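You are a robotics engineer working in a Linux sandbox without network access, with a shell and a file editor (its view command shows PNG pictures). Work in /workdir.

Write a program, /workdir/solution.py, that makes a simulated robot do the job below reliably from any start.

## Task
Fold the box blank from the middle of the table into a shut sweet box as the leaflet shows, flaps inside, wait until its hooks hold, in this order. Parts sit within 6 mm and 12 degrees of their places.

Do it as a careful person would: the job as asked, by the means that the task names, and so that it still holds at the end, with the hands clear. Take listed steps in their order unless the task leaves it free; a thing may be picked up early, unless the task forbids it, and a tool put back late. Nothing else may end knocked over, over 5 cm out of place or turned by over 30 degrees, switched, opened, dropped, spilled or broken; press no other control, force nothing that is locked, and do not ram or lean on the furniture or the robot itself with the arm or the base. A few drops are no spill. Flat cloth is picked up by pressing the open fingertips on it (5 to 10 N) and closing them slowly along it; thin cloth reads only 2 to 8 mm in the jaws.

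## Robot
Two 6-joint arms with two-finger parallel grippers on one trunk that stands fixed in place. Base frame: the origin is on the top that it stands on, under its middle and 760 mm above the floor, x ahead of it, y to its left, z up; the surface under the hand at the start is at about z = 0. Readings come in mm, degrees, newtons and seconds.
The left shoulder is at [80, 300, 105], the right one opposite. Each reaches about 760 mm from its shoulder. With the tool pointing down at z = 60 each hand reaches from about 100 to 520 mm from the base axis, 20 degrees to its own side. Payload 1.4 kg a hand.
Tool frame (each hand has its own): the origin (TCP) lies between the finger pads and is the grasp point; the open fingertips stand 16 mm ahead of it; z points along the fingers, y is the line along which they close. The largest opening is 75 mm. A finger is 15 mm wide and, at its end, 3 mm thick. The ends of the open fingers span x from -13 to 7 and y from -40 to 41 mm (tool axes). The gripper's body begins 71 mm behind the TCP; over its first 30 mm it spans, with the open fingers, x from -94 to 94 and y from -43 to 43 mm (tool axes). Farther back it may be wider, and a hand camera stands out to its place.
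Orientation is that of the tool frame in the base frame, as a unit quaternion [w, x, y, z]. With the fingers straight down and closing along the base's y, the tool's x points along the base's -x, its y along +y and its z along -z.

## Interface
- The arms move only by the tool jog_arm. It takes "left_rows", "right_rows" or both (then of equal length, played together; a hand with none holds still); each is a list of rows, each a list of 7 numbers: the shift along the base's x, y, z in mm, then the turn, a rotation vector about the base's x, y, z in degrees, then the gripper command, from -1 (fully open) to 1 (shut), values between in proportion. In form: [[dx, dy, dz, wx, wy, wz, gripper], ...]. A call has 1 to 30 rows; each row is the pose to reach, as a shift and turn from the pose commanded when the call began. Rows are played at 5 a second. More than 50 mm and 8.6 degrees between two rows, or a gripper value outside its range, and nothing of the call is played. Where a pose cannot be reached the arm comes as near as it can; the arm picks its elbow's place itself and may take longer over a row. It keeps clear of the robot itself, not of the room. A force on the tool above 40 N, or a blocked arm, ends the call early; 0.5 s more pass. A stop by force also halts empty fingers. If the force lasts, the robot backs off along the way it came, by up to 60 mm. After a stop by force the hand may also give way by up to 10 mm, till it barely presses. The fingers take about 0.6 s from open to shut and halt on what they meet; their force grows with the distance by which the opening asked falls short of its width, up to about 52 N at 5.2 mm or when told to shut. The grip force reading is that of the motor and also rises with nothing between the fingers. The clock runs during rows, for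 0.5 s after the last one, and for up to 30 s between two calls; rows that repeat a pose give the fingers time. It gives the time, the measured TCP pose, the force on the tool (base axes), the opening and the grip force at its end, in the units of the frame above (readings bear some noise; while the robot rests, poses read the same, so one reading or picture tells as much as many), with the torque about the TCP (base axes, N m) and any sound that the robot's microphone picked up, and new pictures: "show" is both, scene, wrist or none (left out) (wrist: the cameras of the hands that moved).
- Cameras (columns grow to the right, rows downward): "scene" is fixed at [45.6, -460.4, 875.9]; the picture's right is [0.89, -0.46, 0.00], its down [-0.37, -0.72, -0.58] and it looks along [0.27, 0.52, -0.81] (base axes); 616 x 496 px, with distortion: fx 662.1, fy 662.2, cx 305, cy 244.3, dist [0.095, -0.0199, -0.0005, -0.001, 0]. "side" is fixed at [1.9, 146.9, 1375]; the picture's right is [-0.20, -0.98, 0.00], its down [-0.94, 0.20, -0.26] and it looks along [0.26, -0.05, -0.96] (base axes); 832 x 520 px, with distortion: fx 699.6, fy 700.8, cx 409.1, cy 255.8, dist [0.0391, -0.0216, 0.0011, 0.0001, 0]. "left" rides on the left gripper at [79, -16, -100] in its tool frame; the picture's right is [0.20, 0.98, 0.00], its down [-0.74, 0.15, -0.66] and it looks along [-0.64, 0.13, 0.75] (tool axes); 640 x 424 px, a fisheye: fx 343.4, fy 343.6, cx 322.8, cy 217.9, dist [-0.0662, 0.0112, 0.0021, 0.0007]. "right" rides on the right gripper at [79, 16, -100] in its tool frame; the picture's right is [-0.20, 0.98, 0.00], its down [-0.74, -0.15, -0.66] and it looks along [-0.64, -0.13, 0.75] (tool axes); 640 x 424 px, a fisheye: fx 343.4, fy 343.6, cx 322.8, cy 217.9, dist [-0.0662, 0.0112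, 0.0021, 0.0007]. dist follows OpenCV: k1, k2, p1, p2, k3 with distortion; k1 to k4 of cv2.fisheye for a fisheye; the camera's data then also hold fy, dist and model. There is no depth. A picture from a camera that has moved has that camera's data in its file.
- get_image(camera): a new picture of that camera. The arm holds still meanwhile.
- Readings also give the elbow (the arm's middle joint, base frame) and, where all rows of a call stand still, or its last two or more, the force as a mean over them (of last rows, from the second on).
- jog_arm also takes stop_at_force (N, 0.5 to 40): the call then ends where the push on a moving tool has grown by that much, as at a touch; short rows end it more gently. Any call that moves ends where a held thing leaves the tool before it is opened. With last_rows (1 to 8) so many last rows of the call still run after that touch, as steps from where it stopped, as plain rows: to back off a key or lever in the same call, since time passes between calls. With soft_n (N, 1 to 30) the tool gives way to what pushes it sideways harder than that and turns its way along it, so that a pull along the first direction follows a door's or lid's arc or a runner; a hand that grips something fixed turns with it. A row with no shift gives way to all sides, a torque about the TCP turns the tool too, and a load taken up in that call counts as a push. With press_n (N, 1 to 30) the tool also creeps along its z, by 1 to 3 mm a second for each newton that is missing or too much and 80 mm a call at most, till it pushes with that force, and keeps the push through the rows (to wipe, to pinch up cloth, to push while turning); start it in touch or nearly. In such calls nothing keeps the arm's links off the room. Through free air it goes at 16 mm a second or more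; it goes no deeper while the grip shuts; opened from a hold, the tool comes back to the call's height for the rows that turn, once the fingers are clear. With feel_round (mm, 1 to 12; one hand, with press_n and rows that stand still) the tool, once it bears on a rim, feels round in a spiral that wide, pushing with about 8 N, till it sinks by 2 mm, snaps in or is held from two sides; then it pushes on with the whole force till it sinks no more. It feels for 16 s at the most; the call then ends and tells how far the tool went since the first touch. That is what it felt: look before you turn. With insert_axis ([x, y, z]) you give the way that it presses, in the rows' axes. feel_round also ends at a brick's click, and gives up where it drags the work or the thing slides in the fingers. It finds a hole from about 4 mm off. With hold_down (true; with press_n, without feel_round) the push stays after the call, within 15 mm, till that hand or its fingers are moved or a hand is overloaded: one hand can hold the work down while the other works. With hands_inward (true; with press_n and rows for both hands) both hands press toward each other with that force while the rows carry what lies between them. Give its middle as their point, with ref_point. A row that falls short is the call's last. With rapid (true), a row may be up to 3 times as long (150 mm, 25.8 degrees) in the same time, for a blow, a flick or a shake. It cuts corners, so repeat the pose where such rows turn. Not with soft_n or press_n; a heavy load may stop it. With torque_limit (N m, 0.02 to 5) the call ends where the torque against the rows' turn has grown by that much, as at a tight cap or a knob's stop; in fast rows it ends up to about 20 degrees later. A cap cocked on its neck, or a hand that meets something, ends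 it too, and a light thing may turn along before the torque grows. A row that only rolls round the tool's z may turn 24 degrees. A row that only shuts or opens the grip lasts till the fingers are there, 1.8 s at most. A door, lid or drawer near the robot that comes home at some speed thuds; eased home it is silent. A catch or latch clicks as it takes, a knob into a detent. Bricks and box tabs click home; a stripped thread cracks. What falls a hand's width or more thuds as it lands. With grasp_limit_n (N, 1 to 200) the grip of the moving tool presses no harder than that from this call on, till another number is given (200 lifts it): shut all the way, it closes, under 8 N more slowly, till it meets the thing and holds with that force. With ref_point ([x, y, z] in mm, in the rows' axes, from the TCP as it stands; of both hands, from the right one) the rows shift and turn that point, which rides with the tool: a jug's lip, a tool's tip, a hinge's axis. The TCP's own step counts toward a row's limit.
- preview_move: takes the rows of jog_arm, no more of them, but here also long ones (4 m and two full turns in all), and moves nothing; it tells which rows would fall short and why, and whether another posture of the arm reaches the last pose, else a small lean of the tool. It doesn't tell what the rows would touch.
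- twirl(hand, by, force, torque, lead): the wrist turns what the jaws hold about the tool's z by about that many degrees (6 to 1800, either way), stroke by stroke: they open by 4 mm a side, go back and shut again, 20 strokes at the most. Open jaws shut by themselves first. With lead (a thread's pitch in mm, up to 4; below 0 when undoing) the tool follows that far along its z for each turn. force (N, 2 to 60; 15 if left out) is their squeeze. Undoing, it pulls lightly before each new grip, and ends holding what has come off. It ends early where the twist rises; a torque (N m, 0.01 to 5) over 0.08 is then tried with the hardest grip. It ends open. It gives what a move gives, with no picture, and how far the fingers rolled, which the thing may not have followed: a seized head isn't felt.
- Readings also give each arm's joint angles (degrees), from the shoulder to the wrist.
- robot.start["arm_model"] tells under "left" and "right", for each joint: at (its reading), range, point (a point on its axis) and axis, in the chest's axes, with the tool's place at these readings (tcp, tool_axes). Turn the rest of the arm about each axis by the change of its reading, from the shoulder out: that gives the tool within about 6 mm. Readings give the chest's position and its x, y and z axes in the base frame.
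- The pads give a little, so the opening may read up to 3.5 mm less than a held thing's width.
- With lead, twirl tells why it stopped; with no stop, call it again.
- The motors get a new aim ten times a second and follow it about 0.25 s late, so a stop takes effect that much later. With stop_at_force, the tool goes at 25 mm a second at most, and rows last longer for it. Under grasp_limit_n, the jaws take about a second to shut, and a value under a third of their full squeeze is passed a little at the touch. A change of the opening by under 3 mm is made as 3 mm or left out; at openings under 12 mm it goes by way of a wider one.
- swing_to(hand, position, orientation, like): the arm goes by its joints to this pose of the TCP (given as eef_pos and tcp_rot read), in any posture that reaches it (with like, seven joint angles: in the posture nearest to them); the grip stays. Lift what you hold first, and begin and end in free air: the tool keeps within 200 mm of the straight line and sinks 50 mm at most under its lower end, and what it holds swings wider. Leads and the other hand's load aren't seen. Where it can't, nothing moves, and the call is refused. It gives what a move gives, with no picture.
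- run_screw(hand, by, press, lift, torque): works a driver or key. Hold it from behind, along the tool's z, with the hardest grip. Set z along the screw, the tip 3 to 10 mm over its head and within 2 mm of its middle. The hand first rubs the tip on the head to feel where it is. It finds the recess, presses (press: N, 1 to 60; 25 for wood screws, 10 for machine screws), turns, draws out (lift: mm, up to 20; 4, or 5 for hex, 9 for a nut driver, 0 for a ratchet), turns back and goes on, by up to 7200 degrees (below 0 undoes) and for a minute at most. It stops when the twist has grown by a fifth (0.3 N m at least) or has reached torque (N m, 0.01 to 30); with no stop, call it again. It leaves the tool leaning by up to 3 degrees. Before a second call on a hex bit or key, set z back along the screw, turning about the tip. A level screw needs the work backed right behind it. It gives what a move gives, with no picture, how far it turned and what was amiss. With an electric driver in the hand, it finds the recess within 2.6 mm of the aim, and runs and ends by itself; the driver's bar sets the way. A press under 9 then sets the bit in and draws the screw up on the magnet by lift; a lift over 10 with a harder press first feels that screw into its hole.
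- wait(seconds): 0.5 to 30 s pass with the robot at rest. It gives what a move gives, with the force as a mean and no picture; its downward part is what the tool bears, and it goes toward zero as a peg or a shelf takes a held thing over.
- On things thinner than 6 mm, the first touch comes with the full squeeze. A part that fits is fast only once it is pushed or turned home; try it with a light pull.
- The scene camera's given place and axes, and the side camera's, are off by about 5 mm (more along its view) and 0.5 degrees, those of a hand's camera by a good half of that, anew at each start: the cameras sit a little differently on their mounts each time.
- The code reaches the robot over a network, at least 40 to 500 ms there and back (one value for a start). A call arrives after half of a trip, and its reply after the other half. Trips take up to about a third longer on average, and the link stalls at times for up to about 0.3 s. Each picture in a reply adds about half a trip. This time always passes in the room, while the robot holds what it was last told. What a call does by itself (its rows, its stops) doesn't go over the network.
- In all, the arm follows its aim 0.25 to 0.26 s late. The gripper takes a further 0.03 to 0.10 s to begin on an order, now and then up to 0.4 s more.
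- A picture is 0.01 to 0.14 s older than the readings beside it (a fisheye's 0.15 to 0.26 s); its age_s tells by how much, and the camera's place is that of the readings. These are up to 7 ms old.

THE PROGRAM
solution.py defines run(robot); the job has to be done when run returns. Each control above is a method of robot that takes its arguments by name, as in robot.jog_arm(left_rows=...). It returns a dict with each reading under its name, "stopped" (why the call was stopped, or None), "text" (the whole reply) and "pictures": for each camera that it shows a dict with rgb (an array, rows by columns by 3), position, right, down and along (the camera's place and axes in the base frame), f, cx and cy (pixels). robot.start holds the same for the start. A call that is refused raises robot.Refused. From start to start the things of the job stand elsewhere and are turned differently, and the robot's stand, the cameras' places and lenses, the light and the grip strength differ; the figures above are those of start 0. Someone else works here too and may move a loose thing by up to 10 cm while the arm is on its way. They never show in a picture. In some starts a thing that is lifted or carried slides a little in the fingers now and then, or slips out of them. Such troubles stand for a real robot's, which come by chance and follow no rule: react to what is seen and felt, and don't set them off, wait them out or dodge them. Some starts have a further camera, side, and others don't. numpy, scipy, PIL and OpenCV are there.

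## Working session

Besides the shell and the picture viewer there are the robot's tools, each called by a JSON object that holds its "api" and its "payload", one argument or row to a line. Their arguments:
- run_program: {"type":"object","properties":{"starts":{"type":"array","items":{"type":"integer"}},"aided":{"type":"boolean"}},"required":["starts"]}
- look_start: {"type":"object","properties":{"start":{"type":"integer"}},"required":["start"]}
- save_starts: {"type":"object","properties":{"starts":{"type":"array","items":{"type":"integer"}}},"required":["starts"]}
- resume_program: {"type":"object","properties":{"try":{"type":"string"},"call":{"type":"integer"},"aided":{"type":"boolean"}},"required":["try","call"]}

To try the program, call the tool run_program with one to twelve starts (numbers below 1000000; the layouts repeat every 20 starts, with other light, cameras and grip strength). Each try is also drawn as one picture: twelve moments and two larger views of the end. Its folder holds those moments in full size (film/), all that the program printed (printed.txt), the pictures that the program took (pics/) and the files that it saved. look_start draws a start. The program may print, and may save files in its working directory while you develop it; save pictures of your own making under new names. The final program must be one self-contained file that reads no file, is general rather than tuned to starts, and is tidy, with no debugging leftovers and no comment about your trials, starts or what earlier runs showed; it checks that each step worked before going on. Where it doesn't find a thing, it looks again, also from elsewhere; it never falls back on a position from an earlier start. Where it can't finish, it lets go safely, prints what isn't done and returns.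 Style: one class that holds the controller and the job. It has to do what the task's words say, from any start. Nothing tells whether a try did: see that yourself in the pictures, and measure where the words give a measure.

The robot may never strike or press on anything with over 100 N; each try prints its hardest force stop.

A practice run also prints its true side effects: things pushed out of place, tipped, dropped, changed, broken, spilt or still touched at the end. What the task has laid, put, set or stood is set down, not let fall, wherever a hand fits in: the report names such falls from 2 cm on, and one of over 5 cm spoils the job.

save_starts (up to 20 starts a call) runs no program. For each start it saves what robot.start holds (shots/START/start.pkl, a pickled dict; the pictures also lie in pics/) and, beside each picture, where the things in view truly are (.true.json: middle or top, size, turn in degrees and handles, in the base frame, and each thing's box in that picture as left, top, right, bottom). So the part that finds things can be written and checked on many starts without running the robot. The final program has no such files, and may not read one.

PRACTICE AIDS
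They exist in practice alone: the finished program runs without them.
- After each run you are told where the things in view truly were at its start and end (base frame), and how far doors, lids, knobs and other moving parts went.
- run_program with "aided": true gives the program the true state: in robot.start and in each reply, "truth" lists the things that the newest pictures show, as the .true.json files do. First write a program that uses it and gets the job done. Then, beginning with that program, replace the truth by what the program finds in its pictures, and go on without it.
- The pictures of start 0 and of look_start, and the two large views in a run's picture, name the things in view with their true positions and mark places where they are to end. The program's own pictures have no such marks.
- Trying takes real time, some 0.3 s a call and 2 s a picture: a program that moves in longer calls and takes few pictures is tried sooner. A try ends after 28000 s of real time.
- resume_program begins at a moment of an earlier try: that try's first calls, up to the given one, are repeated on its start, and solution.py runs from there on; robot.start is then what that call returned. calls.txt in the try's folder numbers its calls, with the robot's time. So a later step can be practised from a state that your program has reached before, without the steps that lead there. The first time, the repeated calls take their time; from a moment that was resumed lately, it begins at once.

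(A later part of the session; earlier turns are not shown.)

{"api": "run_program", "payload": {
  "starts": [108,114,202,213,217,218,219,227],
  "aided": true
}}

```text
start 108: the program ran to its end; ended at 384 s after 197 calls; force stops 0; side effects: none; picture: runs/042_start108/film.png
truly, at the start (base frame, mm): box blank middle [290.0, -110.0, 1.0], turned -81.0 degrees; far front hook tab middle [426.0, 242.0, 26.0], turned to 20.0 degrees (shut 90.0, open 0.0); front wall middle [342.0, 308.0, 20.0], turned to 13.0 degrees (shut 90.0, open 0.0); far front hook tab middle [355.0, 300.0, 12.0], turned to -0.0 degrees (shut 90.0, open 0.0); far end wall middle [478.0, 296.0, 25.0], turned to 22.0 degrees (shut 90.0, open 0.0); box blank middle [392.0, 368.0, 16.0], turned -130.0 degrees; near lid corner tab middle [343.0, 299.0, 3.0], turned to 0.0 degrees (shut 90.0, open 0.0); near lid corner tab middle [337.0, 310.0, 4.0], turned to 0.0 degrees (shut 90.0, open 0.0); near lid corner tab middle [334.0, 295.0, 2.0], turned to 0.0 degrees (shut 90.0, open 0.0); front wall middle [322.0, 362.0, 14.0], turned to -0.0 degrees (shut 90.0, open 0.0); near lid corner tab middle [300.0, 292.0, 1.0], turned to 0.0 degrees (shut 90.0, open 0.0); box blank middle [377.0, 419.0, 15.0], turned -134.0 degrees; far back hook tab middle [523.0, 358.0, 23.0], turned to 22.0 degrees (shut 90.0, open 0.0); far front hook tab middle [406.0, -159.0, 20.0], turned to 10.0 degrees (shut 90.0, open 0.0); back wall middle [443.0, 428.0, 17.0], turned to -0.7 degrees (shut 90.0, open 0.0); far lid side flap middle [558.0, -211.0, 137.0], turned to 88.7 degrees (shut 90.0, open 0.0)
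truly, at the end (base frame, mm): box blank middle [279.0, -106.0, 1.0], turned -92.0 degrees; front wall middle [276.0, -176.0, 20.0], turned to 50.3 degrees (shut 90.0, open 0.0); front wall middle [342.0, 308.0, 20.0], turned to 13.0 degrees (shut 90.0, open 0.0); near lid corner tab middle [300.0, 292.0, 1.0], turned to 0.0 degrees (shut 90.0, open 0.0); far front hook tab middle [355.0, 300.0, 12.0], turned to -0.0 degrees (shut 90.0, open 0.0); near lid corner tab middle [334.0, 295.0, 2.0], turned to 0.0 degrees (shut 90.0, open 0.0); near lid corner tab middle [343.0, 299.0, 3.0], turned to 0.0 degrees (shut 90.0, open 0.0); near lid corner tab middle [337.0, 310.0, 4.0], turned to 0.0 degrees (shut 90.0, open 0.0); near front hook tab middle [264.0, 378.0, 30.0], turned to 36.0 degrees (shut 90.0, open 0.0); far front hook tab middle [384.0, -177.0, 20.0], turned to 9.9 degrees (shut 90.0, open 0.0); front wall middle [322.0, 362.0, 14.0], turned to -0.0 degrees (shut 90.0, open 0.0); near front hook tab middle [169.0, -166.0, 22.0], turned to 17.8 degrees (shut 90.0, open 0.0); far front hook tab middle [426.0, 242.0, 26.0], turned to 20.0 degrees (shut 90.0, open 0.0); tuck flap middle [289.0, 116.0, 10.0], turned to 33.6 degrees (shut 90.0, open 0.0); front wall middle [283.0, 381.0, 12.0], turned to -0.1 degrees (shut 90.0, open 0.0); tuck flap middle [271.0, 378.0, 2.0], turned to 0.0 degrees (shut 90.0, open 0.0)
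truly, parts that move: far front hook tab turns from 90 (shut) to 0 (open) degrees: 20 at the start, 20 to 20 on the way, 20 at the end; front wall turns from 90 (shut) to 0 (open) degrees: 13 at the start, 13 to 13 on the way, 13 at the end; far front hook tab turns from 90 (shut) to 0 (open) degrees: -0 at the start, -0 to -0 on the way, -0 at the end; far end wall turns from 90 (shut) to 0 (open) degrees: 22 at the start, 22 to 23.9 on the way, 23.7 at the end; near lid corner tab turns from 90 (shut) to 0 (open) degrees: 0 at the start, 0 to 0 on the way, 0 at the end; near lid corner tab turns from 90 (shut) to 0 (open) degrees: 0 at the start, 0 to 0 on the way, 0 at the end; near lid corner tab turns from 90 (shut) to 0 (open) degrees: 0 at the start, 0 to 0 on the way, 0 at the end; front wall turns from 90 (shut) to 0 (open) degrees: -0 at the start, -0 to -0 on the way, -0 at the end
Could not raise the walls: no hand reaches the front wall.
Could not raise the walls: no hand reaches the front wall.
Could not raise the walls: no hand reaches the front wall.
Could not raise the walls: no hand reaches the front wall.
Could not raise the walls: no hand reaches the front wall.
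Could not raise the walls: no hand reaches the front wall.
Could not raise the walls: no hand reaches the front wall.
Could not raise the walls: no hand reaches the front wall.
Could not raise the walls: no hand reaches the front wall.
Could not raise the walls: no hand reaches the front wall.
Not done: raise the walls, hook the left end, hook the right end, fold the corner tabs, fold the tuck flap, fold the side flaps, tuck the lid in, shut the lid.

start 114: the program ran to its end; ended at 756 s after 411 calls; force stops 0; side effects: none; picture: runs/042_start114/film.png
truly, at the start (base frame, mm): box blank middle [340.0, -10.0, 1.0], turned -81.0 degrees; far lid corner tab middle [409.0, 224.0, 14.0], turned to 16.0 degrees (shut 90.0, open 0.0); far front hook tab middle [476.0, 342.0, 26.0], turned to 20.0 degrees (shut 90.0, open 0.0); mobile phone middle [361.0, -378.0, 5.0], turned -93.0 degrees; front wall middle [392.0, 408.0, 20.0], turned to 13.0 degrees (shut 90.0, open 0.0); far front hook tab middle [405.0, 400.0, 12.0], turned to -0.0 degrees (shut 90.0, open 0.0); near lid corner tab middle [384.0, 395.0, 2.0], turned to 0.0 degrees (shut 90.0, open 0.0); near lid corner tab middle [393.0, 399.0, 3.0], turned to 0.0 degrees (shut 90.0, open 0.0); near lid corner tab middle [350.0, 392.0, 1.0], turned to 0.0 degrees (shut 90.0, open 0.0); near lid corner tab middle [387.0, 410.0, 4.0], turned to 0.0 degrees (shut 90.0, open 0.0); tuck flap middle [306.0, 210.0, 9.0], turned to 34.0 degrees (shut 90.0, open 0.0); far lid side flap middle [417.0, 161.0, 11.0], turned to 33.9 degrees (shut 90.0, open 0.0); far end wall middle [528.0, 396.0, 25.0], turned to 22.0 degrees (shut 90.0, open 0.0); front wall middle [372.0, 462.0, 14.0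], turned to -0.0 degrees (shut 90.0, open 0.0); box blank middle [442.0, 468.0, 16.0], turned -130.0 degrees; lid middle [316.0, 145.0, 1.0], turned to 1.0 degrees (shut 90.0, open 0.0)
truly, at the end (base frame, mm): box blank middle [278.0, -12.0, 1.0], turned 180.0 degrees; far lid corner tab middle [228.0, -98.0, 75.0], turned to 88.2 degrees (shut 90.0, open 0.0); far lid side flap middle [275.0, -99.0, 59.0], turned to 88.5 degrees (shut 90.0, open 0.0); far end wall middle [277.0, -101.0, 25.0], turned to 89.7 degrees (shut 90.0, open 0.0); far front hook tab middle [241.0, -103.0, 24.0], turned to 88.8 degrees (shut 90.0, open 0.0); far back hook tab middle [314.0, -103.0, 23.0], turned to 88.7 degrees (shut 90.0, open 0.0); near lid corner tab middle [229.0, 74.0, 75.0], turned to 88.1 degrees (shut 90.0, open 0.0); near lid side flap middle [276.0, 76.0, 59.0], turned to 88.5 degrees (shut 90.0, open 0.0); mobile phone middle [361.0, -378.0, 5.0], turned -93.0 degrees; near lid corner tab middle [350.0, 392.0, 1.0], turned to 0.0 degrees (shut 90.0, open 0.0); near end wall middle [278.0, 77.0, 25.0], turned to 89.6 degrees (shut 90.0, open 0.0); near front hook tab middle [241.0, 79.0, 24.0], turned to 88.7 degrees (shut 90.0, open 0.0); near back hook tab middle [315.0, 79.0, 23.0], turned to 88.5 degrees (shut 90.0, open 0.0); front wall middle [392.0, 408.0, 20.0], turned to 13.0 degrees (shut 90.0, open 0.0); near lid corner tab middle [384.0, 395.0, 2.0], turned to 0.0 degrees (shut 90.0, open 0.0); charging plug middle [158.0, -387.0, 4.0], turned -154.0 degrees
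truly, parts that move: far lid corner tab turns from 90 (shut) to 0 (open) degrees: 16 at the start, 15.1 to 115.5 on the way, 88.2 at the end; far front hook tab turns from 90 (shut) to 0 (open) degrees: 20 at the start, 20 to 20 on the way, 20 at the end; front wall turns from 90 (shut) to 0 (open) degrees: 13 at the start, 13 to 13 on the way, 13 at the end; far front hook tab turns from 90 (shut) to 0 (open) degrees: -0 at the start, -0 to -0 on the way, -0 at the end; near lid corner tab turns from 90 (shut) to 0 (open) degrees: 0 at the start, 0 to 0 on the way, 0 at the end; near lid corner tab turns from 90 (shut) to 0 (open) degrees: 0 at the start, 0 to 0 on the way, 0 at the end; near lid corner tab turns from 90 (shut) to 0 (open) degrees: 0 at the start, 0 to 0 on the way, 0 at the end; near lid corner tab turns from 90 (shut) to 0 (open) degrees: 0 at the start, 0 to 0 on the way, 0 at the end
Could not tuck the lid in: the crease "lid" is seen at 68 degrees only.
Could not fold the side flaps: the box is not seen where it should be.
Could not raise the walls: the right hand cannot reach [280. -87. 107.].
Could not raise the walls: the box is not seen where it should be.
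Could not raise the walls: the box is not seen where it should be.
Could not raise the walls: the right hand cannot reach [279. -91. 107.].
Could not raise the walls: the box is not seen where it should be.
Could not raise the walls: the right hand cannot reach [279. -91. 107.].
Could not raise the walls: the right hand cannot reach [279. -93. 107.].
Could not raise the walls: the right hand cannot reach [279. -92. 107.].
Not done: raise the walls, hook the left end, hook the right end, fold the corner tabs, fold the tuck flap, fold the side flaps, tuck the lid in, shut the lid.

start 202: the program ran to its end; ended at 412 s after 226 calls; force stops 0; side effects: none; picture: runs/042_start202/film.png
truly, at the start (base frame, mm): box blank middle [340.0, -10.0, 1.0], turned -81.0 degrees; far lid corner tab middle [409.0, 224.0, 14.0], turned to 16.0 degrees (shut 90.0, open 0.0); far front hook tab middle [476.0, 342.0, 26.0], turned to 20.0 degrees (shut 90.0, open 0.0); far front hook tab middle [405.0, 400.0, 12.0], turned to -0.0 degrees (shut 90.0, open 0.0); front wall middle [392.0, 408.0, 20.0], turned to 13.0 degrees (shut 90.0, open 0.0); near lid corner tab middle [384.0, 395.0, 2.0], turned to 0.0 degrees (shut 90.0, open 0.0); near lid corner tab middle [393.0, 399.0, 3.0], turned to 0.0 degrees (shut 90.0, open 0.0); mobile phone middle [361.0, -378.0, 5.0], turned -93.0 degrees; near lid corner tab middle [350.0, 392.0, 1.0], turned to 0.0 degrees (shut 90.0, open 0.0); near lid corner tab middle [387.0, 410.0, 4.0], turned to 0.0 degrees (shut 90.0, open 0.0); tuck flap middle [306.0, 210.0, 9.0], turned to 34.0 degrees (shut 90.0, open 0.0); far lid side flap middle [417.0, 161.0, 11.0], turned to 33.9 degrees (shut 90.0, open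 0.0); far end wall middle [528.0, 396.0, 25.0], turned to 22.0 degrees (shut 90.0, open 0.0); front wall middle [372.0, 462.0, 14.0], turned to -0.0 degrees (shut 90.0, open 0.0); box blank middle [442.0, 468.0, 16.0], turned -130.0 degrees; lid middle [316.0, 145.0, 1.0], turned to 1.0 degrees (shut 90.0, open 0.0)
truly, at the end (base frame, mm): box blank middle [289.0, -18.0, 1.0], turned 178.0 degrees; far lid side flap middle [287.0, -105.0, 30.0], turned to 88.6 degrees (shut 90.0, open 0.0); far end wall middle [286.0, -107.0, 25.0], turned to 89.7 degrees (shut 90.0, open 0.0); far lid corner tab middle [252.0, -103.0, 28.0], turned to 89.0 degrees (shut 90.0, open 0.0); far front hook tab middle [249.0, -107.0, 24.0], turned to 88.9 degrees (shut 90.0, open 0.0); far back hook tab middle [322.0, -110.0, 23.0], turned to 88.8 degrees (shut 90.0, open 0.0); mobile phone middle [361.0, -378.0, 5.0], turned -93.0 degrees; near lid side flap middle [293.0, 69.0, 30.0], turned to 88.6 degrees (shut 90.0, open 0.0); near end wall middle [292.0, 71.0, 25.0], turned to 89.6 degrees (shut 90.0, open 0.0); near front hook tab middle [255.0, 74.0, 24.0], turned to 88.8 degrees (shut 90.0, open 0.0); near lid corner tab middle [258.0, 69.0, 28.0], turned to 89.0 degrees (shut 90.0, open 0.0); near back hook tab middle [329.0, 71.0, 23.0], turned to 88.5 degrees (shut 90.0, open 0.0); near lid corner tab middle [350.0, 392.0, 1.0], turned to 0.0 degrees (shut 90.0, open 0.0); charging plug middle [158.0, -387.0, 4.0], turned -154.0 degrees; front wall middle [392.0, 408.0, 20.0], turned to 13.0 degrees (shut 90.0, open 0.0); near lid corner tab middle [384.0, 395.0, 2.0], turned to 0.0 degrees (shut 90.0, open 0.0)
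truly, parts that move: far lid corner tab turns from 90 (shut) to 0 (open) degrees: 16 at the start, 15.1 to 115.9 on the way, 89 at the end; far front hook tab turns from 90 (shut) to 0 (open) degrees: 20 at the start, 20 to 20 on the way, 20 at the end; far front hook tab turns from 90 (shut) to 0 (open) degrees: -0 at the start, -0 to -0 on the way, -0 at the end; front wall turns from 90 (shut) to 0 (open) degrees: 13 at the start, 13 to 13 on the way, 13 at the end; near lid corner tab turns from 90 (shut) to 0 (open) degrees: 0 at the start, 0 to 0 on the way, 0 at the end; near lid corner tab turns from 90 (shut) to 0 (open) degrees: 0 at the start, 0 to 0 on the way, 0 at the end; near lid corner tab turns from 90 (shut) to 0 (open) degrees: 0 at the start, 0 to 0 on the way, 0 at the end; near lid corner tab turns from 90 (shut) to 0 (open) degrees: 0 at the start, 0 to 0 on the way, 0 at the end
The box is folded and shut.

start 213: the program ran to its end; ended at 368 s after 196 calls; force stops 0; side effects: none; picture: runs/042_start213/film.png
truly, at the start (base frame, mm): box blank middle [290.0, -110.0, 1.0], turned -81.0 degrees; far front hook tab middle [426.0, 242.0, 26.0], turned to 20.0 degrees (shut 90.0, open 0.0); front wall middle [342.0, 308.0, 20.0], turned to 13.0 degrees (shut 90.0, open 0.0); far end wall middle [478.0, 296.0, 25.0], turned to 22.0 degrees (shut 90.0, open 0.0); box blank middle [392.0, 368.0, 16.0], turned -130.0 degrees; near lid corner tab middle [334.0, 295.0, 2.0], turned to 0.0 degrees (shut 90.0, open 0.0); front wall middle [322.0, 362.0, 14.0], turned to -0.0 degrees (shut 90.0, open 0.0); near lid corner tab middle [300.0, 292.0, 1.0], turned to 0.0 degrees (shut 90.0, open 0.0); box blank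 middle [377.0, 419.0, 15.0], turned -134.0 degrees; far back hook tab middle [523.0, 358.0, 23.0], turned to 22.0 degrees (shut 90.0, open 0.0); far front hook tab middle [406.0, -159.0, 20.0], turned to 10.0 degrees (shut 90.0, open 0.0); back wall middle [443.0, 428.0, 17.0], turned to -0.7 degrees (shut 90.0, open 0.0); far lid side flap middle [558.0, -211.0, 137.0], turned to 88.7 degrees (shut 90.0, open 0.0); front wall middle [283.0, 381.0, 12.0], turned to -0.1 degrees (shut 90.0, open 0.0); near front hook tab middle [264.0, 378.0, 30.0], turned to 36.0 degrees (shut 90.0, open 0.0); box blank middle [344.0, 432.0, 14.0], turned -140.0 degrees
truly, at the end (base frame, mm): box blank middle [279.0, -107.0, 1.0], turned -92.0 degrees; front wall middle [276.0, -177.0, 20.0], turned to 50.8 degrees (shut 90.0, open 0.0); front wall middle [342.0, 308.0, 20.0], turned to 13.0 degrees (shut 90.0, open 0.0); near lid corner tab middle [300.0, 292.0, 1.0], turned to 0.0 degrees (shut 90.0, open 0.0); far front hook tab middle [355.0, 300.0, 12.0], turned to -0.0 degrees (shut 90.0, open 0.0); near lid corner tab middle [334.0, 295.0, 2.0], turned to 0.0 degrees (shut 90.0, open 0.0); near lid corner tab middle [343.0, 299.0, 3.0], turned to 0.0 degrees (shut 90.0, open 0.0); near lid corner tab middle [337.0, 310.0, 4.0], turned to 0.0 degrees (shut 90.0, open 0.0); near front hook tab middle [264.0, 378.0, 30.0], turned to 36.0 degrees (shut 90.0, open 0.0); near front hook tab middle [169.0, -167.0, 22.0], turned to 18.2 degrees (shut 90.0, open 0.0); far front hook tab middle [384.0, -178.0, 20.0], turned to 9.9 degrees (shut 90.0, open 0.0); far front hook tab middle [426.0, 242.0, 26.0], turned to 20.0 degrees (shut 90.0, open 0.0); tuck flap middle [288.0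, 115.0, 9.0], turned to 33.7 degrees (shut 90.0, open 0.0); front wall middle [283.0, 381.0, 12.0], turned to -0.1 degrees (shut 90.0, open 0.0); near lid corner tab middle [189.0, 114.0, 21.0], turned to 41.8 degrees (shut 90.0, open 0.0); tuck flap middle [252.0, 384.0, 1.0], turned to 0.0 degrees (shut 90.0, open 0.0)
truly, parts that move: far front hook tab turns from 90 (shut) to 0 (open) degrees: 20 at the start, 20 to 20 on the way, 20 at the end; front wall turns from 90 (shut) to 0 (open) degrees: 13 at the start, 13 to 13 on the way, 13 at the end; far end wall turns from 90 (shut) to 0 (open) degrees: 22 at the start, 22 to 23.9 on the way, 23.6 at the end; near lid corner tab turns from 90 (shut) to 0 (open) degrees: 0 at the start, 0 to 0 on the way, 0 at the end; front wall turns from 90 (shut) to 0 (open) degrees: -0 at the start, -0 to -0 on the way, -0 at the end; near lid corner tab turns from 90 (shut) to 0 (open) degrees: 0 at the start, 0 to 0 on the way, 0 at the end; far back hook tab turns from 90 (shut) to 0 (open) degrees: 22 at the start, 22 to 24 on the way, 23.9 at the end; far front hook tab turns from 90 (shut) to 0 (open) degrees: 10 at the start, 10 to 10 on the way, 10 at the end
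Could not raise the walls: no hand reaches the front wall.
Could not raise the walls: no hand reaches the front wall.
Could not raise the walls: no hand reaches the front wall.
Could not raise the walls: no hand reaches the front wall.
Could not raise the walls: no hand reaches the front wall.
Could not raise the walls: no hand reaches the front wall.
Could not raise the walls: no hand reaches the front wall.
Could not raise the walls: no hand reaches the front wall.
Could not raise the walls: no hand reaches the front wall.
Could not raise the walls: no hand reaches the front wall.
Not done: raise the walls, hook the left end, hook the right end, fold the corner tabs, fold the tuck flap, fold the side flaps, tuck the lid in, shut the lid.

start 217: the program ran to its end; ended at 393 s after 209 calls; force stops 0; side effects: none; picture: runs/042_start217/film.png
truly, at the start (base frame, mm): box blank middle [290.0, -10.0, 1.0], turned -81.0 degrees; far front hook tab middle [426.0, 342.0, 26.0], turned to 20.0 degrees (shut 90.0, open 0.0); far lid corner tab middle [359.0, 224.0, 14.0], turned to 16.0 degrees (shut 90.0, open 0.0); far front hook tab middle [355.0, 400.0, 12.0], turned to -0.0 degrees (shut 90.0, open 0.0); far end wall middle [478.0, 396.0, 25.0], turned to 22.0 degrees (shut 90.0, open 0.0); front wall middle [342.0, 408.0, 20.0], turned to 13.0 degrees (shut 90.0, open 0.0); near lid corner tab middle [343.0, 399.0, 3.0], turned to 0.0 degrees (shut 90.0, open 0.0); near lid corner tab middle [334.0, 395.0, 2.0], turned to 0.0 degrees (shut 90.0, open 0.0); near lid corner tab middle [337.0, 410.0, 4.0], turned to 0.0 degrees (shut 90.0, open 0.0); far lid side flap middle [367.0, 161.0, 11.0], turned to 33.9 degrees (shut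 90.0, open 0.0); mobile phone middle [311.0, -378.0, 5.0], turned -93.0 degrees; near lid corner tab middle [300.0, 392.0, 1.0], turned to 0.0 degrees (shut 90.0, open 0.0); tuck flap middle [256.0, 210.0, 9.0], turned to 34.0 degrees (shut 90.0, open 0.0); box blank middle [392.0, 468.0, 16.0], turned -130.0 degrees; front wall middle [322.0, 462.0, 14.0], turned to -0.0 degrees (shut 90.0, open 0.0); near lid side flap middle [603.0, -261.0, 139.0], turned to 88.7 degrees (shut 90.0, open 0.0)
truly, at the end (base frame, mm): box blank middle [249.0, -25.0, 2.0], turned -157.0 degrees; far front hook tab middle [231.0, -150.0, 23.0], turned to 9.9 degrees (shut 90.0, open 0.0); far end wall middle [292.0, -128.0, 11.0], turned to 23.5 degrees (shut 90.0, open 0.0); mobile phone middle [311.0, -378.0, 5.0], turned -93.0 degrees; near lid side flap middle [355.0, 130.0, 10.0], turned to 31.4 degrees (shut 90.0, open 0.0); near back hook tab middle [281.0, 96.0, 16.0], turned to 61.2 degrees (shut 90.0, open 0.0); near lid corner tab middle [411.0, 151.0, 20.0], turned to 41.7 degrees (shut 90.0, open 0.0); far front hook tab middle [426.0, 342.0, 26.0], turned to 20.0 degrees (shut 90.0, open 0.0); near lid corner tab middle [300.0, 392.0, 1.0], turned to 0.0 degrees (shut 90.0, open 0.0); front wall middle [342.0, 408.0, 20.0], turned to 13.0 degrees (shut 90.0, open 0.0); near lid corner tab middle [334.0, 395.0, 2.0], turned to 0.0 degrees (shut 90.0, open 0.0); far front hook tab middle [355.0, 400.0, 12.0], turned to -0.0 degrees (shut 90.0, open 0.0); near lid corner tab middle [343.0, 399.0, 3.0], turned to 0.0 degrees (shut 90.0, open 0.0); near lid corner tab middle [337.0, 410.0, 4.0], turned to 0.0 degrees (shut 90.0, open 0.0); far back hook tab middle [361.0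, -94.0, 8.0], turned to 23.7 degrees (shut 90.0, open 0.0); near end wall middle [207.0, 75.0, 16.0], turned to 37.2 degrees (shut 90.0, open 0.0)
truly, parts that move: far front hook tab turns from 90 (shut) to 0 (open) degrees: 20 at the start, 20 to 20 on the way, 20 at the end; far lid corner tab turns from 90 (shut) to 0 (open) degrees: 16 at the start, 15.9 to 16 on the way, 15.9 at the end; far front hook tab turns from 90 (shut) to 0 (open) degrees: -0 at the start, -0 to -0 on the way, -0 at the end; far end wall turns from 90 (shut) to 0 (open) degrees: 22 at the start, 22 to 23.9 on the way, 23.5 at the end; front wall turns from 90 (shut) to 0 (open) degrees: 13 at the start, 13 to 13 on the way, 13 at the end; near lid corner tab turns from 90 (shut) to 0 (open) degrees: 0 at the start, 0 to 0 on the way, 0 at the end; near lid corner tab turns from 90 (shut) to 0 (open) degrees: 0 at the start, 0 to 0 on the way, 0 at the end; near lid corner tab turns from 90 (shut) to 0 (open) degrees: 0 at the start, 0 to 0 on the way, 0 at the end
Could not raise the walls: no hand reaches the front wall.
Could not raise the walls: no hand reaches the front wall.
Could not raise the walls: no hand reaches the front wall.
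Could not raise the walls: no hand reaches the front wall.
Could not raise the walls: no hand reaches the front wall.
Could not raise the walls: no hand reaches the front wall.
Could not raise the walls: no hand reaches the front wall.
Could not raise the walls: no hand reaches the front wall.
Could not raise the walls: no hand reaches the front wall.
Could not raise the walls: no hand reaches the front wall.
Not done: raise the walls, hook the left end, hook the right end, fold the corner tabs, fold the tuck flap, fold the side flaps, tuck the lid in, shut the lid.

start 218: the program ran to its end; ended at 767 s after 346 calls; force stops 0; side effects: none; picture: runs/042_start218/film.png
truly, at the start (base frame, mm): box blank middle [290.0, -10.0, 1.0], turned -81.0 degrees; far front hook tab middle [426.0, 342.0, 26.0], turned to 20.0 degrees (shut 90.0, open 0.0); far lid corner tab middle [359.0, 224.0, 14.0], turned to 16.0 degrees (shut 90.0, open 0.0); far front hook tab middle [355.0, 400.0, 12.0], turned to -0.0 degrees (shut 90.0, open 0.0); far end wall middle [478.0, 396.0, 25.0], turned to 22.0 degrees (shut 90.0, open 0.0); front wall middle [342.0, 408.0, 20.0], turned to 13.0 degrees (shut 90.0, open 0.0); near lid corner tab middle [343.0, 399.0, 3.0], turned to 0.0 degrees (shut 90.0, open 0.0); mobile phone middle [311.0, -378.0, 5.0], turned -93.0 degrees; near lid corner tab middle [334.0, 395.0, 2.0], turned to 0.0 degrees (shut 90.0, open 0.0); near lid corner tab middle [337.0, 410.0, 4.0], turned to 0.0 degrees (shut 90.0, open 0.0); far lid side flap middle [367.0, 161.0, 11.0], turned to 33.9 degrees (shut 90.0, open 0.0); near lid corner tab middle [300.0, 392.0, 1.0], turned to 0.0 degrees (shut 90.0, open 0.0); box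 blank middle [392.0, 468.0, 16.0], turned -130.0 degrees; tuck flap middle [256.0, 210.0, 9.0], turned to 34.0 degrees (shut 90.0, open 0.0); near lid side flap middle [603.0, -261.0, 139.0], turned to 88.7 degrees (shut 90.0, open 0.0); front wall middle [322.0, 462.0, 14.0], turned to -0.0 degrees (shut 90.0, open 0.0)
truly, at the end (base frame, mm): box blank middle [287.0, -11.0, 1.0], turned 179.0 degrees; far lid corner tab middle [276.0, -97.0, 137.0], turned to 87.9 degrees (shut 90.0, open 0.0); far lid side flap middle [302.0, -98.0, 93.0], turned to 88.3 degrees (shut 90.0, open 0.0); near lid corner tab middle [279.0, 76.0, 137.0], turned to 87.9 degrees (shut 90.0, open 0.0); near lid side flap middle [305.0, 77.0, 93.0], turned to 88.3 degrees (shut 90.0, open 0.0); far end wall middle [285.0, -100.0, 25.0], turned to 89.7 degrees (shut 90.0, open 0.0); far front hook tab middle [249.0, -101.0, 24.0], turned to 88.8 degrees (shut 90.0, open 0.0); mobile phone middle [311.0, -378.0, 5.0], turned -93.0 degrees; far back hook tab middle [322.0, -102.0, 23.0], turned to 88.7 degrees (shut 90.0, open 0.0); near lid corner tab middle [300.0, 392.0, 1.0], turned to 0.0 degrees (shut 90.0, open 0.0); front wall middle [342.0, 408.0, 20.0], turned to 13.0 degrees (shut 90.0, open 0.0); far front hook tab middle [426.0, 342.0, 26.0], turned to 20.0 degrees (shut 90.0, open 0.0); near end wall middle [288.0, 78.0, 25.0], turned to 89.6 degrees (shut 90.0, open 0.0); near front hook tab middle [252.0, 81.0, 24.0], turned to 88.7 degrees (shut 90.0, open 0.0); near lid corner tab middle [334.0, 395.0, 2.0], turned to 0.0 degrees (shut 90.0, open 0.0); far front hook tab middle [355.0, 400.0, 12.0], turned to -0.0 degrees (shut 90.0, open 0.0)
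truly, parts that move: far front hook tab turns from 90 (shut) to 0 (open) degrees: 20 at the start, 20 to 20 on the way, 20 at the end; far lid corner tab turns from 90 (shut) to 0 (open) degrees: 16 at the start, 14.9 to 116.3 on the way, 87.9 at the end; far front hook tab turns from 90 (shut) to 0 (open) degrees: -0 at the start, -0 to -0 on the way, -0 at the end; far end wall turns from 90 (shut) to 0 (open) degrees: 22 at the start, 22 to 90.3 on the way, 89.7 at the end; front wall turns from 90 (shut) to 0 (open) degrees: 13 at the start, 13 to 13 on the way, 13 at the end; near lid corner tab turns from 90 (shut) to 0 (open) degrees: 0 at the start, 0 to 0 on the way, 0 at the end; near lid corner tab turns from 90 (shut) to 0 (open) degrees: 0 at the start, 0 to 0 on the way, 0 at the end; near lid corner tab turns from 90 (shut) to 0 (open) degrees: 0 at the start, 0 to 0 on the way, 0 at the end
Could not fold the side flaps: the crease "lid" is seen at 27 degrees only.
Could not fold the side flaps: the box is not seen where it should be.
Could not fold the side flaps: the box is not seen where it should be.
Could not fold the side flaps: the box is not seen where it should be.
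Could not fold the side flaps: the box is not seen where it should be.
Could not fold the side flaps: the box is not seen where it should be.
Could not fold the side flaps: the box is not seen where it should be.
Could not fold the side flaps: the box is not seen where it should be.
Could not fold the side flaps: the box is not seen where it should be.
Could not fold the side flaps: the box is not seen where it should be.
Not done: fold the side flaps, tuck the lid in, shut the lid.

start 219: the program ran to its end; ended at 456 s after 222 calls; force stops 0; side effects: none; picture: runs/042_start219/film.png
truly, at the start (base frame, mm): box blank middle [290.0, -10.0, 1.0], turned -81.0 degrees; far front hook tab middle [426.0, 342.0, 26.0], turned to 20.0 degrees (shut 90.0, open 0.0); far lid corner tab middle [359.0, 224.0, 14.0], turned to 16.0 degrees (shut 90.0, open 0.0); far front hook tab middle [355.0, 400.0, 12.0], turned to -0.0 degrees (shut 90.0, open 0.0); front wall middle [342.0, 408.0, 20.0], turned to 13.0 degrees (shut 90.0, open 0.0); far end wall middle [478.0, 396.0, 25.0], turned to 22.0 degrees (shut 90.0, open 0.0); near lid corner tab middle [343.0, 399.0, 3.0], turned to 0.0 degrees (shut 90.0, open 0.0); mobile phone middle [311.0, -378.0, 5.0], turned -93.0 degrees; near lid corner tab middle [334.0, 395.0, 2.0], turned to 0.0 degrees (shut 90.0, open 0.0); near lid corner tab middle [337.0, 410.0, 4.0], turned to 0.0 degrees (shut 90.0, open 0.0); far lid side flap middle [367.0, 161.0, 11.0], turned to 33.9 degrees (shut 90.0, open 0.0); near lid corner tab middle [300.0, 392.0, 1.0], turned to 0.0 degrees (shut 90.0, open 0.0); tuck flap middle [256.0, 210.0, 9.0], turned to 34.0 degrees (shut 90.0, open 0.0); box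 blank middle [392.0, 468.0, 16.0], turned -130.0 degrees; near lid side flap middle [603.0, -261.0, 139.0], turned to 88.7 degrees (shut 90.0, open 0.0); front wall middle [322.0, 462.0, 14.0], turned to -0.0 degrees (shut 90.0, open 0.0)
truly, at the end (base frame, mm): box blank middle [249.0, -18.0, 1.0], turned -162.0 degrees; far front hook tab middle [220.0, -141.0, 20.0], turned to 9.8 degrees (shut 90.0, open 0.0); far end wall middle [284.0, -124.0, 10.0], turned to 23.2 degrees (shut 90.0, open 0.0); mobile phone middle [311.0, -378.0, 5.0], turned -93.0 degrees; near back hook tab middle [291.0, 100.0, 16.0], turned to 60.8 degrees (shut 90.0, open 0.0); near lid side flap middle [367.0, 129.0, 10.0], turned to 31.1 degrees (shut 90.0, open 0.0); near lid corner tab middle [300.0, 392.0, 1.0], turned to 0.0 degrees (shut 90.0, open 0.0); front wall middle [342.0, 408.0, 20.0], turned to 13.0 degrees (shut 90.0, open 0.0); far front hook tab middle [426.0, 342.0, 26.0], turned to 20.0 degrees (shut 90.0, open 0.0); near lid corner tab middle [334.0, 395.0, 2.0], turned to 0.0 degrees (shut 90.0, open 0.0); far front hook tab middle [355.0, 400.0, 12.0], turned to -0.0 degrees (shut 90.0, open 0.0); near lid corner tab middle [343.0, 399.0, 3.0], turned to 0.0 degrees (shut 90.0, open 0.0); near end wall middle [215.0, 85.0, 15.0], turned to 36.9 degrees (shut 90.0, open 0.0); near lid corner tab middle [425.0, 145.0, 20.0], turned to 41.6 degrees (shut 90.0, open 0.0); near lid corner tab middle [337.0, 410.0, 4.0], turned to 0.0 degrees (shut 90.0, open 0.0); far back hook tab middle [356.0, -95.0, 8.0], turned to 23.5 degrees (shut 90.0, open 0.0)
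truly, parts that move: far front hook tab turns from 90 (shut) to 0 (open) degrees: 20 at the start, 20 to 20 on the way, 20 at the end; far lid corner tab turns from 90 (shut) to 0 (open) degrees: 16 at the start, 16 to 16 on the way, 16 at the end; far front hook tab turns from 90 (shut) to 0 (open) degrees: -0 at the start, -0 to -0 on the way, -0 at the end; front wall turns from 90 (shut) to 0 (open) degrees: 13 at the start, 13 to 13 on the way, 13 at the end; far end wall turns from 90 (shut) to 0 (open) degrees: 22 at the start, 22 to 23.9 on the way, 23.2 at the end; near lid corner tab turns from 90 (shut) to 0 (open) degrees: 0 at the start, 0 to 0 on the way, 0 at the end; near lid corner tab turns from 90 (shut) to 0 (open) degrees: 0 at the start, 0 to 0 on the way, 0 at the end; near lid corner tab turns from 90 (shut) to 0 (open) degrees: 0 at the start, 0 to 0 on the way, 0 at the end
Could not raise the walls: no hand reaches the front wall.
Could not raise the walls: no hand reaches the front wall.
Could not raise the walls: no hand reaches the front wall.
Could not raise the walls: no hand reaches the front wall.
Could not raise the walls: no hand reaches the front wall.
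Could not raise the walls: no hand reaches the front wall.
Could not raise the walls: no hand reaches the front wall.
Could not raise the walls: no hand reaches the front wall.
Could not raise the walls: no hand reaches the front wall.
Could not raise the walls: no hand reaches the front wall.
Not done: raise the walls, hook the left end, hook the right end, fold the corner tabs, fold the tuck flap, fold the side flaps, tuck the lid in, shut the lid.

start 227: the program ran to its end; ended at 475 s after 226 calls; force stops 0; side effects: none; picture: runs/042_start227/film.png
truly, at the start (base frame, mm): box blank middle [290.0, -10.0, 1.0], turned -81.0 degrees; far front hook tab middle [426.0, 342.0, 26.0], turned to 20.0 degrees (shut 90.0, open 0.0); far lid corner tab middle [359.0, 224.0, 14.0], turned to 16.0 degrees (shut 90.0, open 0.0); front wall middle [342.0, 408.0, 20.0], turned to 13.0 degrees (shut 90.0, open 0.0); far end wall middle [478.0, 396.0, 25.0], turned to 22.0 degrees (shut 90.0, open 0.0); near lid corner tab middle [343.0, 399.0, 3.0], turned to 0.0 degrees (shut 90.0, open 0.0); mobile phone middle [311.0, -378.0, 5.0], turned -93.0 degrees; near lid corner tab middle [334.0, 395.0, 2.0], turned to 0.0 degrees (shut 90.0, open 0.0); near lid corner tab middle [337.0, 410.0, 4.0], turned to 0.0 degrees (shut 90.0, open 0.0); far lid side flap middle [367.0, 161.0, 11.0], turned to 33.9 degrees (shut 90.0, open 0.0); near lid corner tab middle [300.0, 392.0, 1.0], turned to 0.0 degrees (shut 90.0, open 0.0); box blank middle [392.0, 468.0, 16.0], turned -130.0 degrees; tuck flap middle [256.0, 210.0, 9.0], turned to 34.0 degrees (shut 90.0, open 0.0); near lid side flap middle [603.0, -261.0, 139.0], turned to 88.7 degrees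 (shut 90.0, open 0.0); front wall middle [322.0, 462.0, 14.0], turned to -0.0 degrees (shut 90.0, open 0.0); far back hook tab middle [523.0, 458.0, 23.0], turned to 22.0 degrees (shut 90.0, open 0.0)
truly, at the end (base frame, mm): box blank middle [283.0, -11.0, 1.0], turned 179.0 degrees; far lid side flap middle [282.0, -99.0, 31.0], turned to 88.6 degrees (shut 90.0, open 0.0); far end wall middle [281.0, -100.0, 25.0], turned to 89.7 degrees (shut 90.0, open 0.0); far lid corner tab middle [247.0, -96.0, 30.0], turned to 89.0 degrees (shut 90.0, open 0.0); far front hook tab middle [244.0, -101.0, 24.0], turned to 88.8 degrees (shut 90.0, open 0.0); far back hook tab middle [317.0, -103.0, 23.0], turned to 88.7 degrees (shut 90.0, open 0.0); mobile phone middle [311.0, -378.0, 5.0], turned -93.0 degrees; near lid corner tab middle [300.0, 392.0, 1.0], turned to 0.0 degrees (shut 90.0, open 0.0); near lid side flap middle [285.0, 76.0, 31.0], turned to 88.6 degrees (shut 90.0, open 0.0); near lid corner tab middle [250.0, 75.0, 30.0], turned to 89.0 degrees (shut 90.0, open 0.0); near front hook tab middle [248.0, 80.0, 24.0], turned to 88.7 degrees (shut 90.0, open 0.0); near end wall middle [284.0, 78.0, 25.0], turned to 89.6 degrees (shut 90.0, open 0.0); front wall middle [342.0, 408.0, 20.0], turned to 13.0 degrees (shut 90.0, open 0.0); near lid corner tab middle [334.0, 395.0, 2.0], turned to 0.0 degrees (shut 90.0, open 0.0); near back hook tab middle [321.0, 79.0, 23.0], turned to 88.5 degrees (shut 90.0, open 0.0); far front hook tab middle [426.0, 342.0, 26.0], turned to 20.0 degrees (shut 90.0, open 0.0)
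truly, parts that move: far front hook tab turns from 90 (shut) to 0 (open) degrees: 20 at the start, 0.8 to 90.5 on the way, 88.8 at the end; far lid corner tab turns from 90 (shut) to 0 (open) degrees: 16 at the start, 15 to 115.6 on the way, 89 at the end; front wall turns from 90 (shut) to 0 (open) degrees: 13 at the start, 13 to 13 on the way, 13 at the end; far end wall turns from 90 (shut) to 0 (open) degrees: 22 at the start, 22 to 90.4 on the way, 89.7 at the end; near lid corner tab turns from 90 (shut) to 0 (open) degrees: 0 at the start, 0 to 0 on the way, 0 at the end; near lid corner tab turns from 90 (shut) to 0 (open) degrees: 0 at the start, 0 to 0 on the way, 0 at the end; near lid corner tab turns from 90 (shut) to 0 (open) degrees: 0 at the start, 0 to 0 on the way, 0 at the end; far lid side flap turns from 90 (shut) to 0 (open) degrees: 33.9 at the start, 18.3 to 97.4 on the way, 88.6 at the end
The box is folded and shut.
```

```bash
cd /workdir; grep -v "^      |" runs/042_start114/full.txt | sed -n '/fold_side_flaps/,$p' | cut -c1-330 | head -70
```

```text
== #186 t=333 fold_side_flaps:1062/travel:713 281 -10 1 y-91 t0 
== #187 t=337 fold_side_flaps:1062/travel:713 281 -10 1 y-91 t0 
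#190 look ('left', 'right') share 0.81 pose [ -0.1  -0.2 -91.5 283.6  -9.9   1.6] true [281.0, -10.0, 1.0] front=90(90) back=90(90) lid=-3(-3) tuck=48(46) endR=90(90) fhookR=89(89) bhookR=89(89) sideR=19(18) cornerR=59(58) endL=90(90) fhookL=89(89) bhookL=89(88) sideL=17(18) cornerL=58(56) 1.0s
== #190   seen 0.81 _run_code:88/fold_side_flaps:1063 
== #191 t=340 _run_code:88/fold_side_flaps:1065 281 -10 1 y-91 t0 
    > heard: thud, thud, thud, thud
== #192 t=345 _run_code:88/fold_side_flaps:1066 282 -11 1 y-91 t0 sideL=101 sideR=98 cornerR=98 cornerL=102 tuck=44
    > heard: thud, thud, thud
== #193 t=349 _run_code:88/fold_side_flaps:1069 281 -11 1 y-91 t0 sideL=88 sideR=88 cornerR=92 cornerL=91 lid=29
    > heard: thud
== #194 t=351 _run_code:88/fold_side_flaps:1071 281 -11 1 y-91 t0 cornerR=88 cornerL=88
#197 look ('left', 'right') share 0.57 pose [  0.    0.2 -91.2 284.2 -10.    1.1] true [281.0, -11.0, 1.0] front=90(90) back=89(90) lid=34(29) tuck=45(45) endR=90(90) fhookR=89(89) bhookR=89(89) sideR=87(88) cornerR=90(88) endL=90(90) fhookL=89(89) bhookL=89(88) sideL=85(88) cornerL=90(88) 0.5s
== #197   seen 0.57 _run_code:88/fold_side_flaps:1075 
== #198 t=356 tuck_in:1088/travel:713 281 -11 1 y-91 t0 
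== #199 t=359 _run_code:88/tuck_in:1089 281 -11 1 y-91 t0 
== #200 t=361 tuck_in:1090/travel:713 281 -11 1 y-91 t0 
== #201 t=365 _run_code:88/tuck_in:1091 281 -11 1 y-91 t0 tuck=49 lid=27
== #202 t=367 _run_code:88/tuck_in:1092 275 -11 1 y-90 t0 tuck=57
== #203 t=370 _run_code:88/tuck_in:1094 274 -11 1 y-90 t0 lid=29 tuck=86
== #204 t=372 _run_code:88/tuck_in:1095 274 -11 1 y-90 t0 tuck=51
== #205 t=373 _run_code:88/tuck_in:1096 274 -11 1 y-90 t0 
== #206 t=377 park:791/travel:713 274 -11 1 y-90 t0 
#208 look ('right',) share 0.64 pose [  0.    0.  -89.9 276.6 -10.4   1.2] true [274.0, -11.0, 1.0] front=90(90) back=89(90) lid=68(29) tuck=94(51) endR=90(90) fhookR=89(89) bhookR=89(89) sideR=88(88) cornerR=90(88) endL=90(90) fhookL=89(89) bhookL=89(88) sideL=88(88) cornerL=90(88) 0.1s
== #208   seen 0.64 _run_code:88/tuck_in:1101 tuck=94(51) lid=68(29)
== #208 HALT step 6: the crease "lid" is seen at 68 degrees only
== #209 t=380 withdraw:153/withdraw:797 274 -11 1 y-90 t0 
== #210 t=381 withdraw:153/withdraw:797 274 -11 1 y-90 t0 
== #211 t=383 withdraw:798/let_go:787 274 -11 1 y-90 t0 
== #212 t=384 park:791/travel:713 274 -11 1 y-90 t0 
== #214 t=388 park:791/travel:713 274 -11 1 y-90 t0 
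== #218 t=394 overlook:815/travel:713 274 -11 1 y-90 t0 
== #219 t=396 overlook:815/travel:713 274 -11 1 y-90 t0 
#222 look ('left', 'right') share 0.84 pose [ -0.   -0.  -90.1 275.9 -10.2   1.2] true [274.0, -11.0, 1.0] front=90(90) back=89(90) lid=30(29) tuck=53(51) endR=91(90) fhookR=89(89) bhookR=88(89) sideR=92(88) cornerR=93(88) endL=73(90) fhookL=88(89) bhookL=89(88) sideL=88(88) cornerL=99(88) 2.0s
== #222   seen 0.84 find:842/survey:822 cornerL=99(88) endL=73(90)
== #223 t=401 overlook:815/travel:713 274 -11 1 y-90 t0 
== #224 t=403 overlook:815/travel:713 274 -11 1 y-90 t0 
#227 look ('left', 'right') share 0.46 pose [  0.    0.  -89.9 275.7 -10.    1.2] true [274.0, -11.0, 1.0] front=90(90) back=81(90) lid=25(29) tuck=100(51) endR=91(90) fhookR=89(89) bhookR=84(89) sideR=104(88) cornerR=93(88) endL=90(90) fhookL=89(89) bhookL=86(88) sideL=97(88) cornerL=95(88) 4.3s
== #227   seen 0.46 find:842/survey:822 cornerL=95(88) sideL=97(88) sideR=104(88) tuck=100(51) back=81(90)
== #228 t=414 fold_side_flaps:1062/travel:713 274 -11 1 y-90 t0 
== #229 t=419 fold_side_flaps:1062/travel:713 274 -11 1 y-90 t0 
#232 look ('left', 'right') share 0.47 pose [ -0.1   0.1 -90.  275.5 -10.1   1.3] true [274.0, -11.0, 1.0] front=90(90) back=90(90) lid=24(29) tuck=99(51) endR=90(90) fhookR=90(89) bhookR=90(89) sideR=103(88) cornerR=93(88) endL=90(90) fhookL=90(89) bhookL=90(88) sideL=96(88) cornerL=95(88) 0.2s
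== #232   seen 0.47 _run_code:88/fold_side_flaps:1063 sideR=103(88) cornerL=95(88) sideL=96(88) lid=24(29) tuck=99(51)
== #233 t=422 _run_code:88/fold_side_flaps:1065 275 -10 1 y-90 t1 
== #234 t=425 _run_code:88/fold_side_flaps:1066 274 -13 1 y-90 t0 cornerL=92 sideR=96 sideL=92 cornerR=97
== #235 t=428 _run_code:88/fold_side_flaps:1069 279 -11 1 y-90 t0 sideL=99 cornerL=100 lid=64
    > heard: thud, thud, thud, thud
== #236 t=430 _run_code:88/fold_side_flaps:1071 278 -12 1 y-90 t0 cornerL=88 cornerR=88 sideL=88 sideR=88
#239 look ('left', 'right') share 0.35 pose [  0.    0.1 -90.2 279.2 -10.8   1.1] true [278.0, -12.0, 1.0] front=90(90) back=90(90) lid=45(63) tuck=54(50) endR=90(90) fhookR=90(89) bhookR=90(89) sideR=91(88)? cornerR=90(88) endL=89(90) fhookL=90(89) bhookL=90(88) sideL=91(88)? cornerL=90(88) 0.7s
== #239   seen 0.35 _run_code:88/fold_side_flaps:1075 lid=45(63)
== #239 HALT step 5: the box is not seen where it should be
== #240 t=434 withdraw:153/withdraw:797 278 -12 1 y-90 t0 
    > left hand out of reach, approached as far as the arm can: row 6 (row 6: the arm would meet the robot's body; short by 12.0 mm and 0.0 degrees)
== #241 t=436 withdraw:798/let_go:787 278 -12 1 y-90 t0 
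== #242 t=437 withdraw:153/withdraw:797 278 -12 1 y-90 t0 
    > right hand out of reach, approached as far as the arm can: row 5 (row 5: the arm would meet the robot's body; short by 6.0 mm and 0.0 degrees)
== #243 t=438 withdraw:798/let_go:787 278 -12 1 y-90 t0 
== #244 t=444 park:791/travel:713 278 -12 1 y-90 t0 
== #246 t=452 park:791/travel:713 278 -12 1 y-90 t0 
== #248 t=455 overlook:815/travel:713 278 -12 1 y-90 t0 
== #251 t=459 overlook:815/travel:713 278 -12 1 y-90 t0 
== #252 t=460 overlook:815/travel:713 278 -12 1 y-90 t0 
#255 look ('left', 'right') share 0.57 pose [  0.   -0.  -90.4 280.  -10.6   1.2] true [278.0, -12.0, 1.0] front=71(90) back=89(90) lid=44(63) tuck=0(50) endR=73(90) fhookR=85(89) bhookR=92(89) sideR=71(88) cornerR=90(88)? endL=74(90) fhookL=123(89) bhookL=89(88) sideL=96(88) cornerL=90(88)? 2.4s
== #255   seen 0.57 find:842/survey:822 sideR=71(88) sideL=96(88) tuck=0(50) fhookL=123(89) endR=73(90) endL=74(90) lid=44(63) front=71(90)
== #256 t=466 overlook:815/travel:713 278 -12 1 y-90 t0 
== #257 t=468 overlook:815/travel:713 278 -12 1 y-90 t0 
#260 look ('left', 'right') share 0.48 pose [ -0.    0.1 -90.3 280.2 -10.8   1.2] true [278.0, -12.0, 1.0] front=92(90) back=89(90) lid=54(63) tuck=17(50) endR=89(90) fhookR=90(89) bhookR=89(89) sideR=119(88) cornerR=98(88) endL=74(90) fhookL=90(89) bhookL=88(88) sideL=118(88) cornerL=95(88) 4.4s
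== #260   seen 0.48 find:842/survey:822 cornerL=95(88) cornerR=98(88) sideL=118(88) sideR=119(88) endL=74(90) tuck=17(50) lid=54(63)
== #261 t=480 take:767/travel:713 278 -12 1 y-90 t0 
== #261 HALT step 0: the right hand cannot reach [280. -87. 107.]
== #262 t=482 withdraw:153/withdraw:797 278 -12 1 y-90 t0 
```

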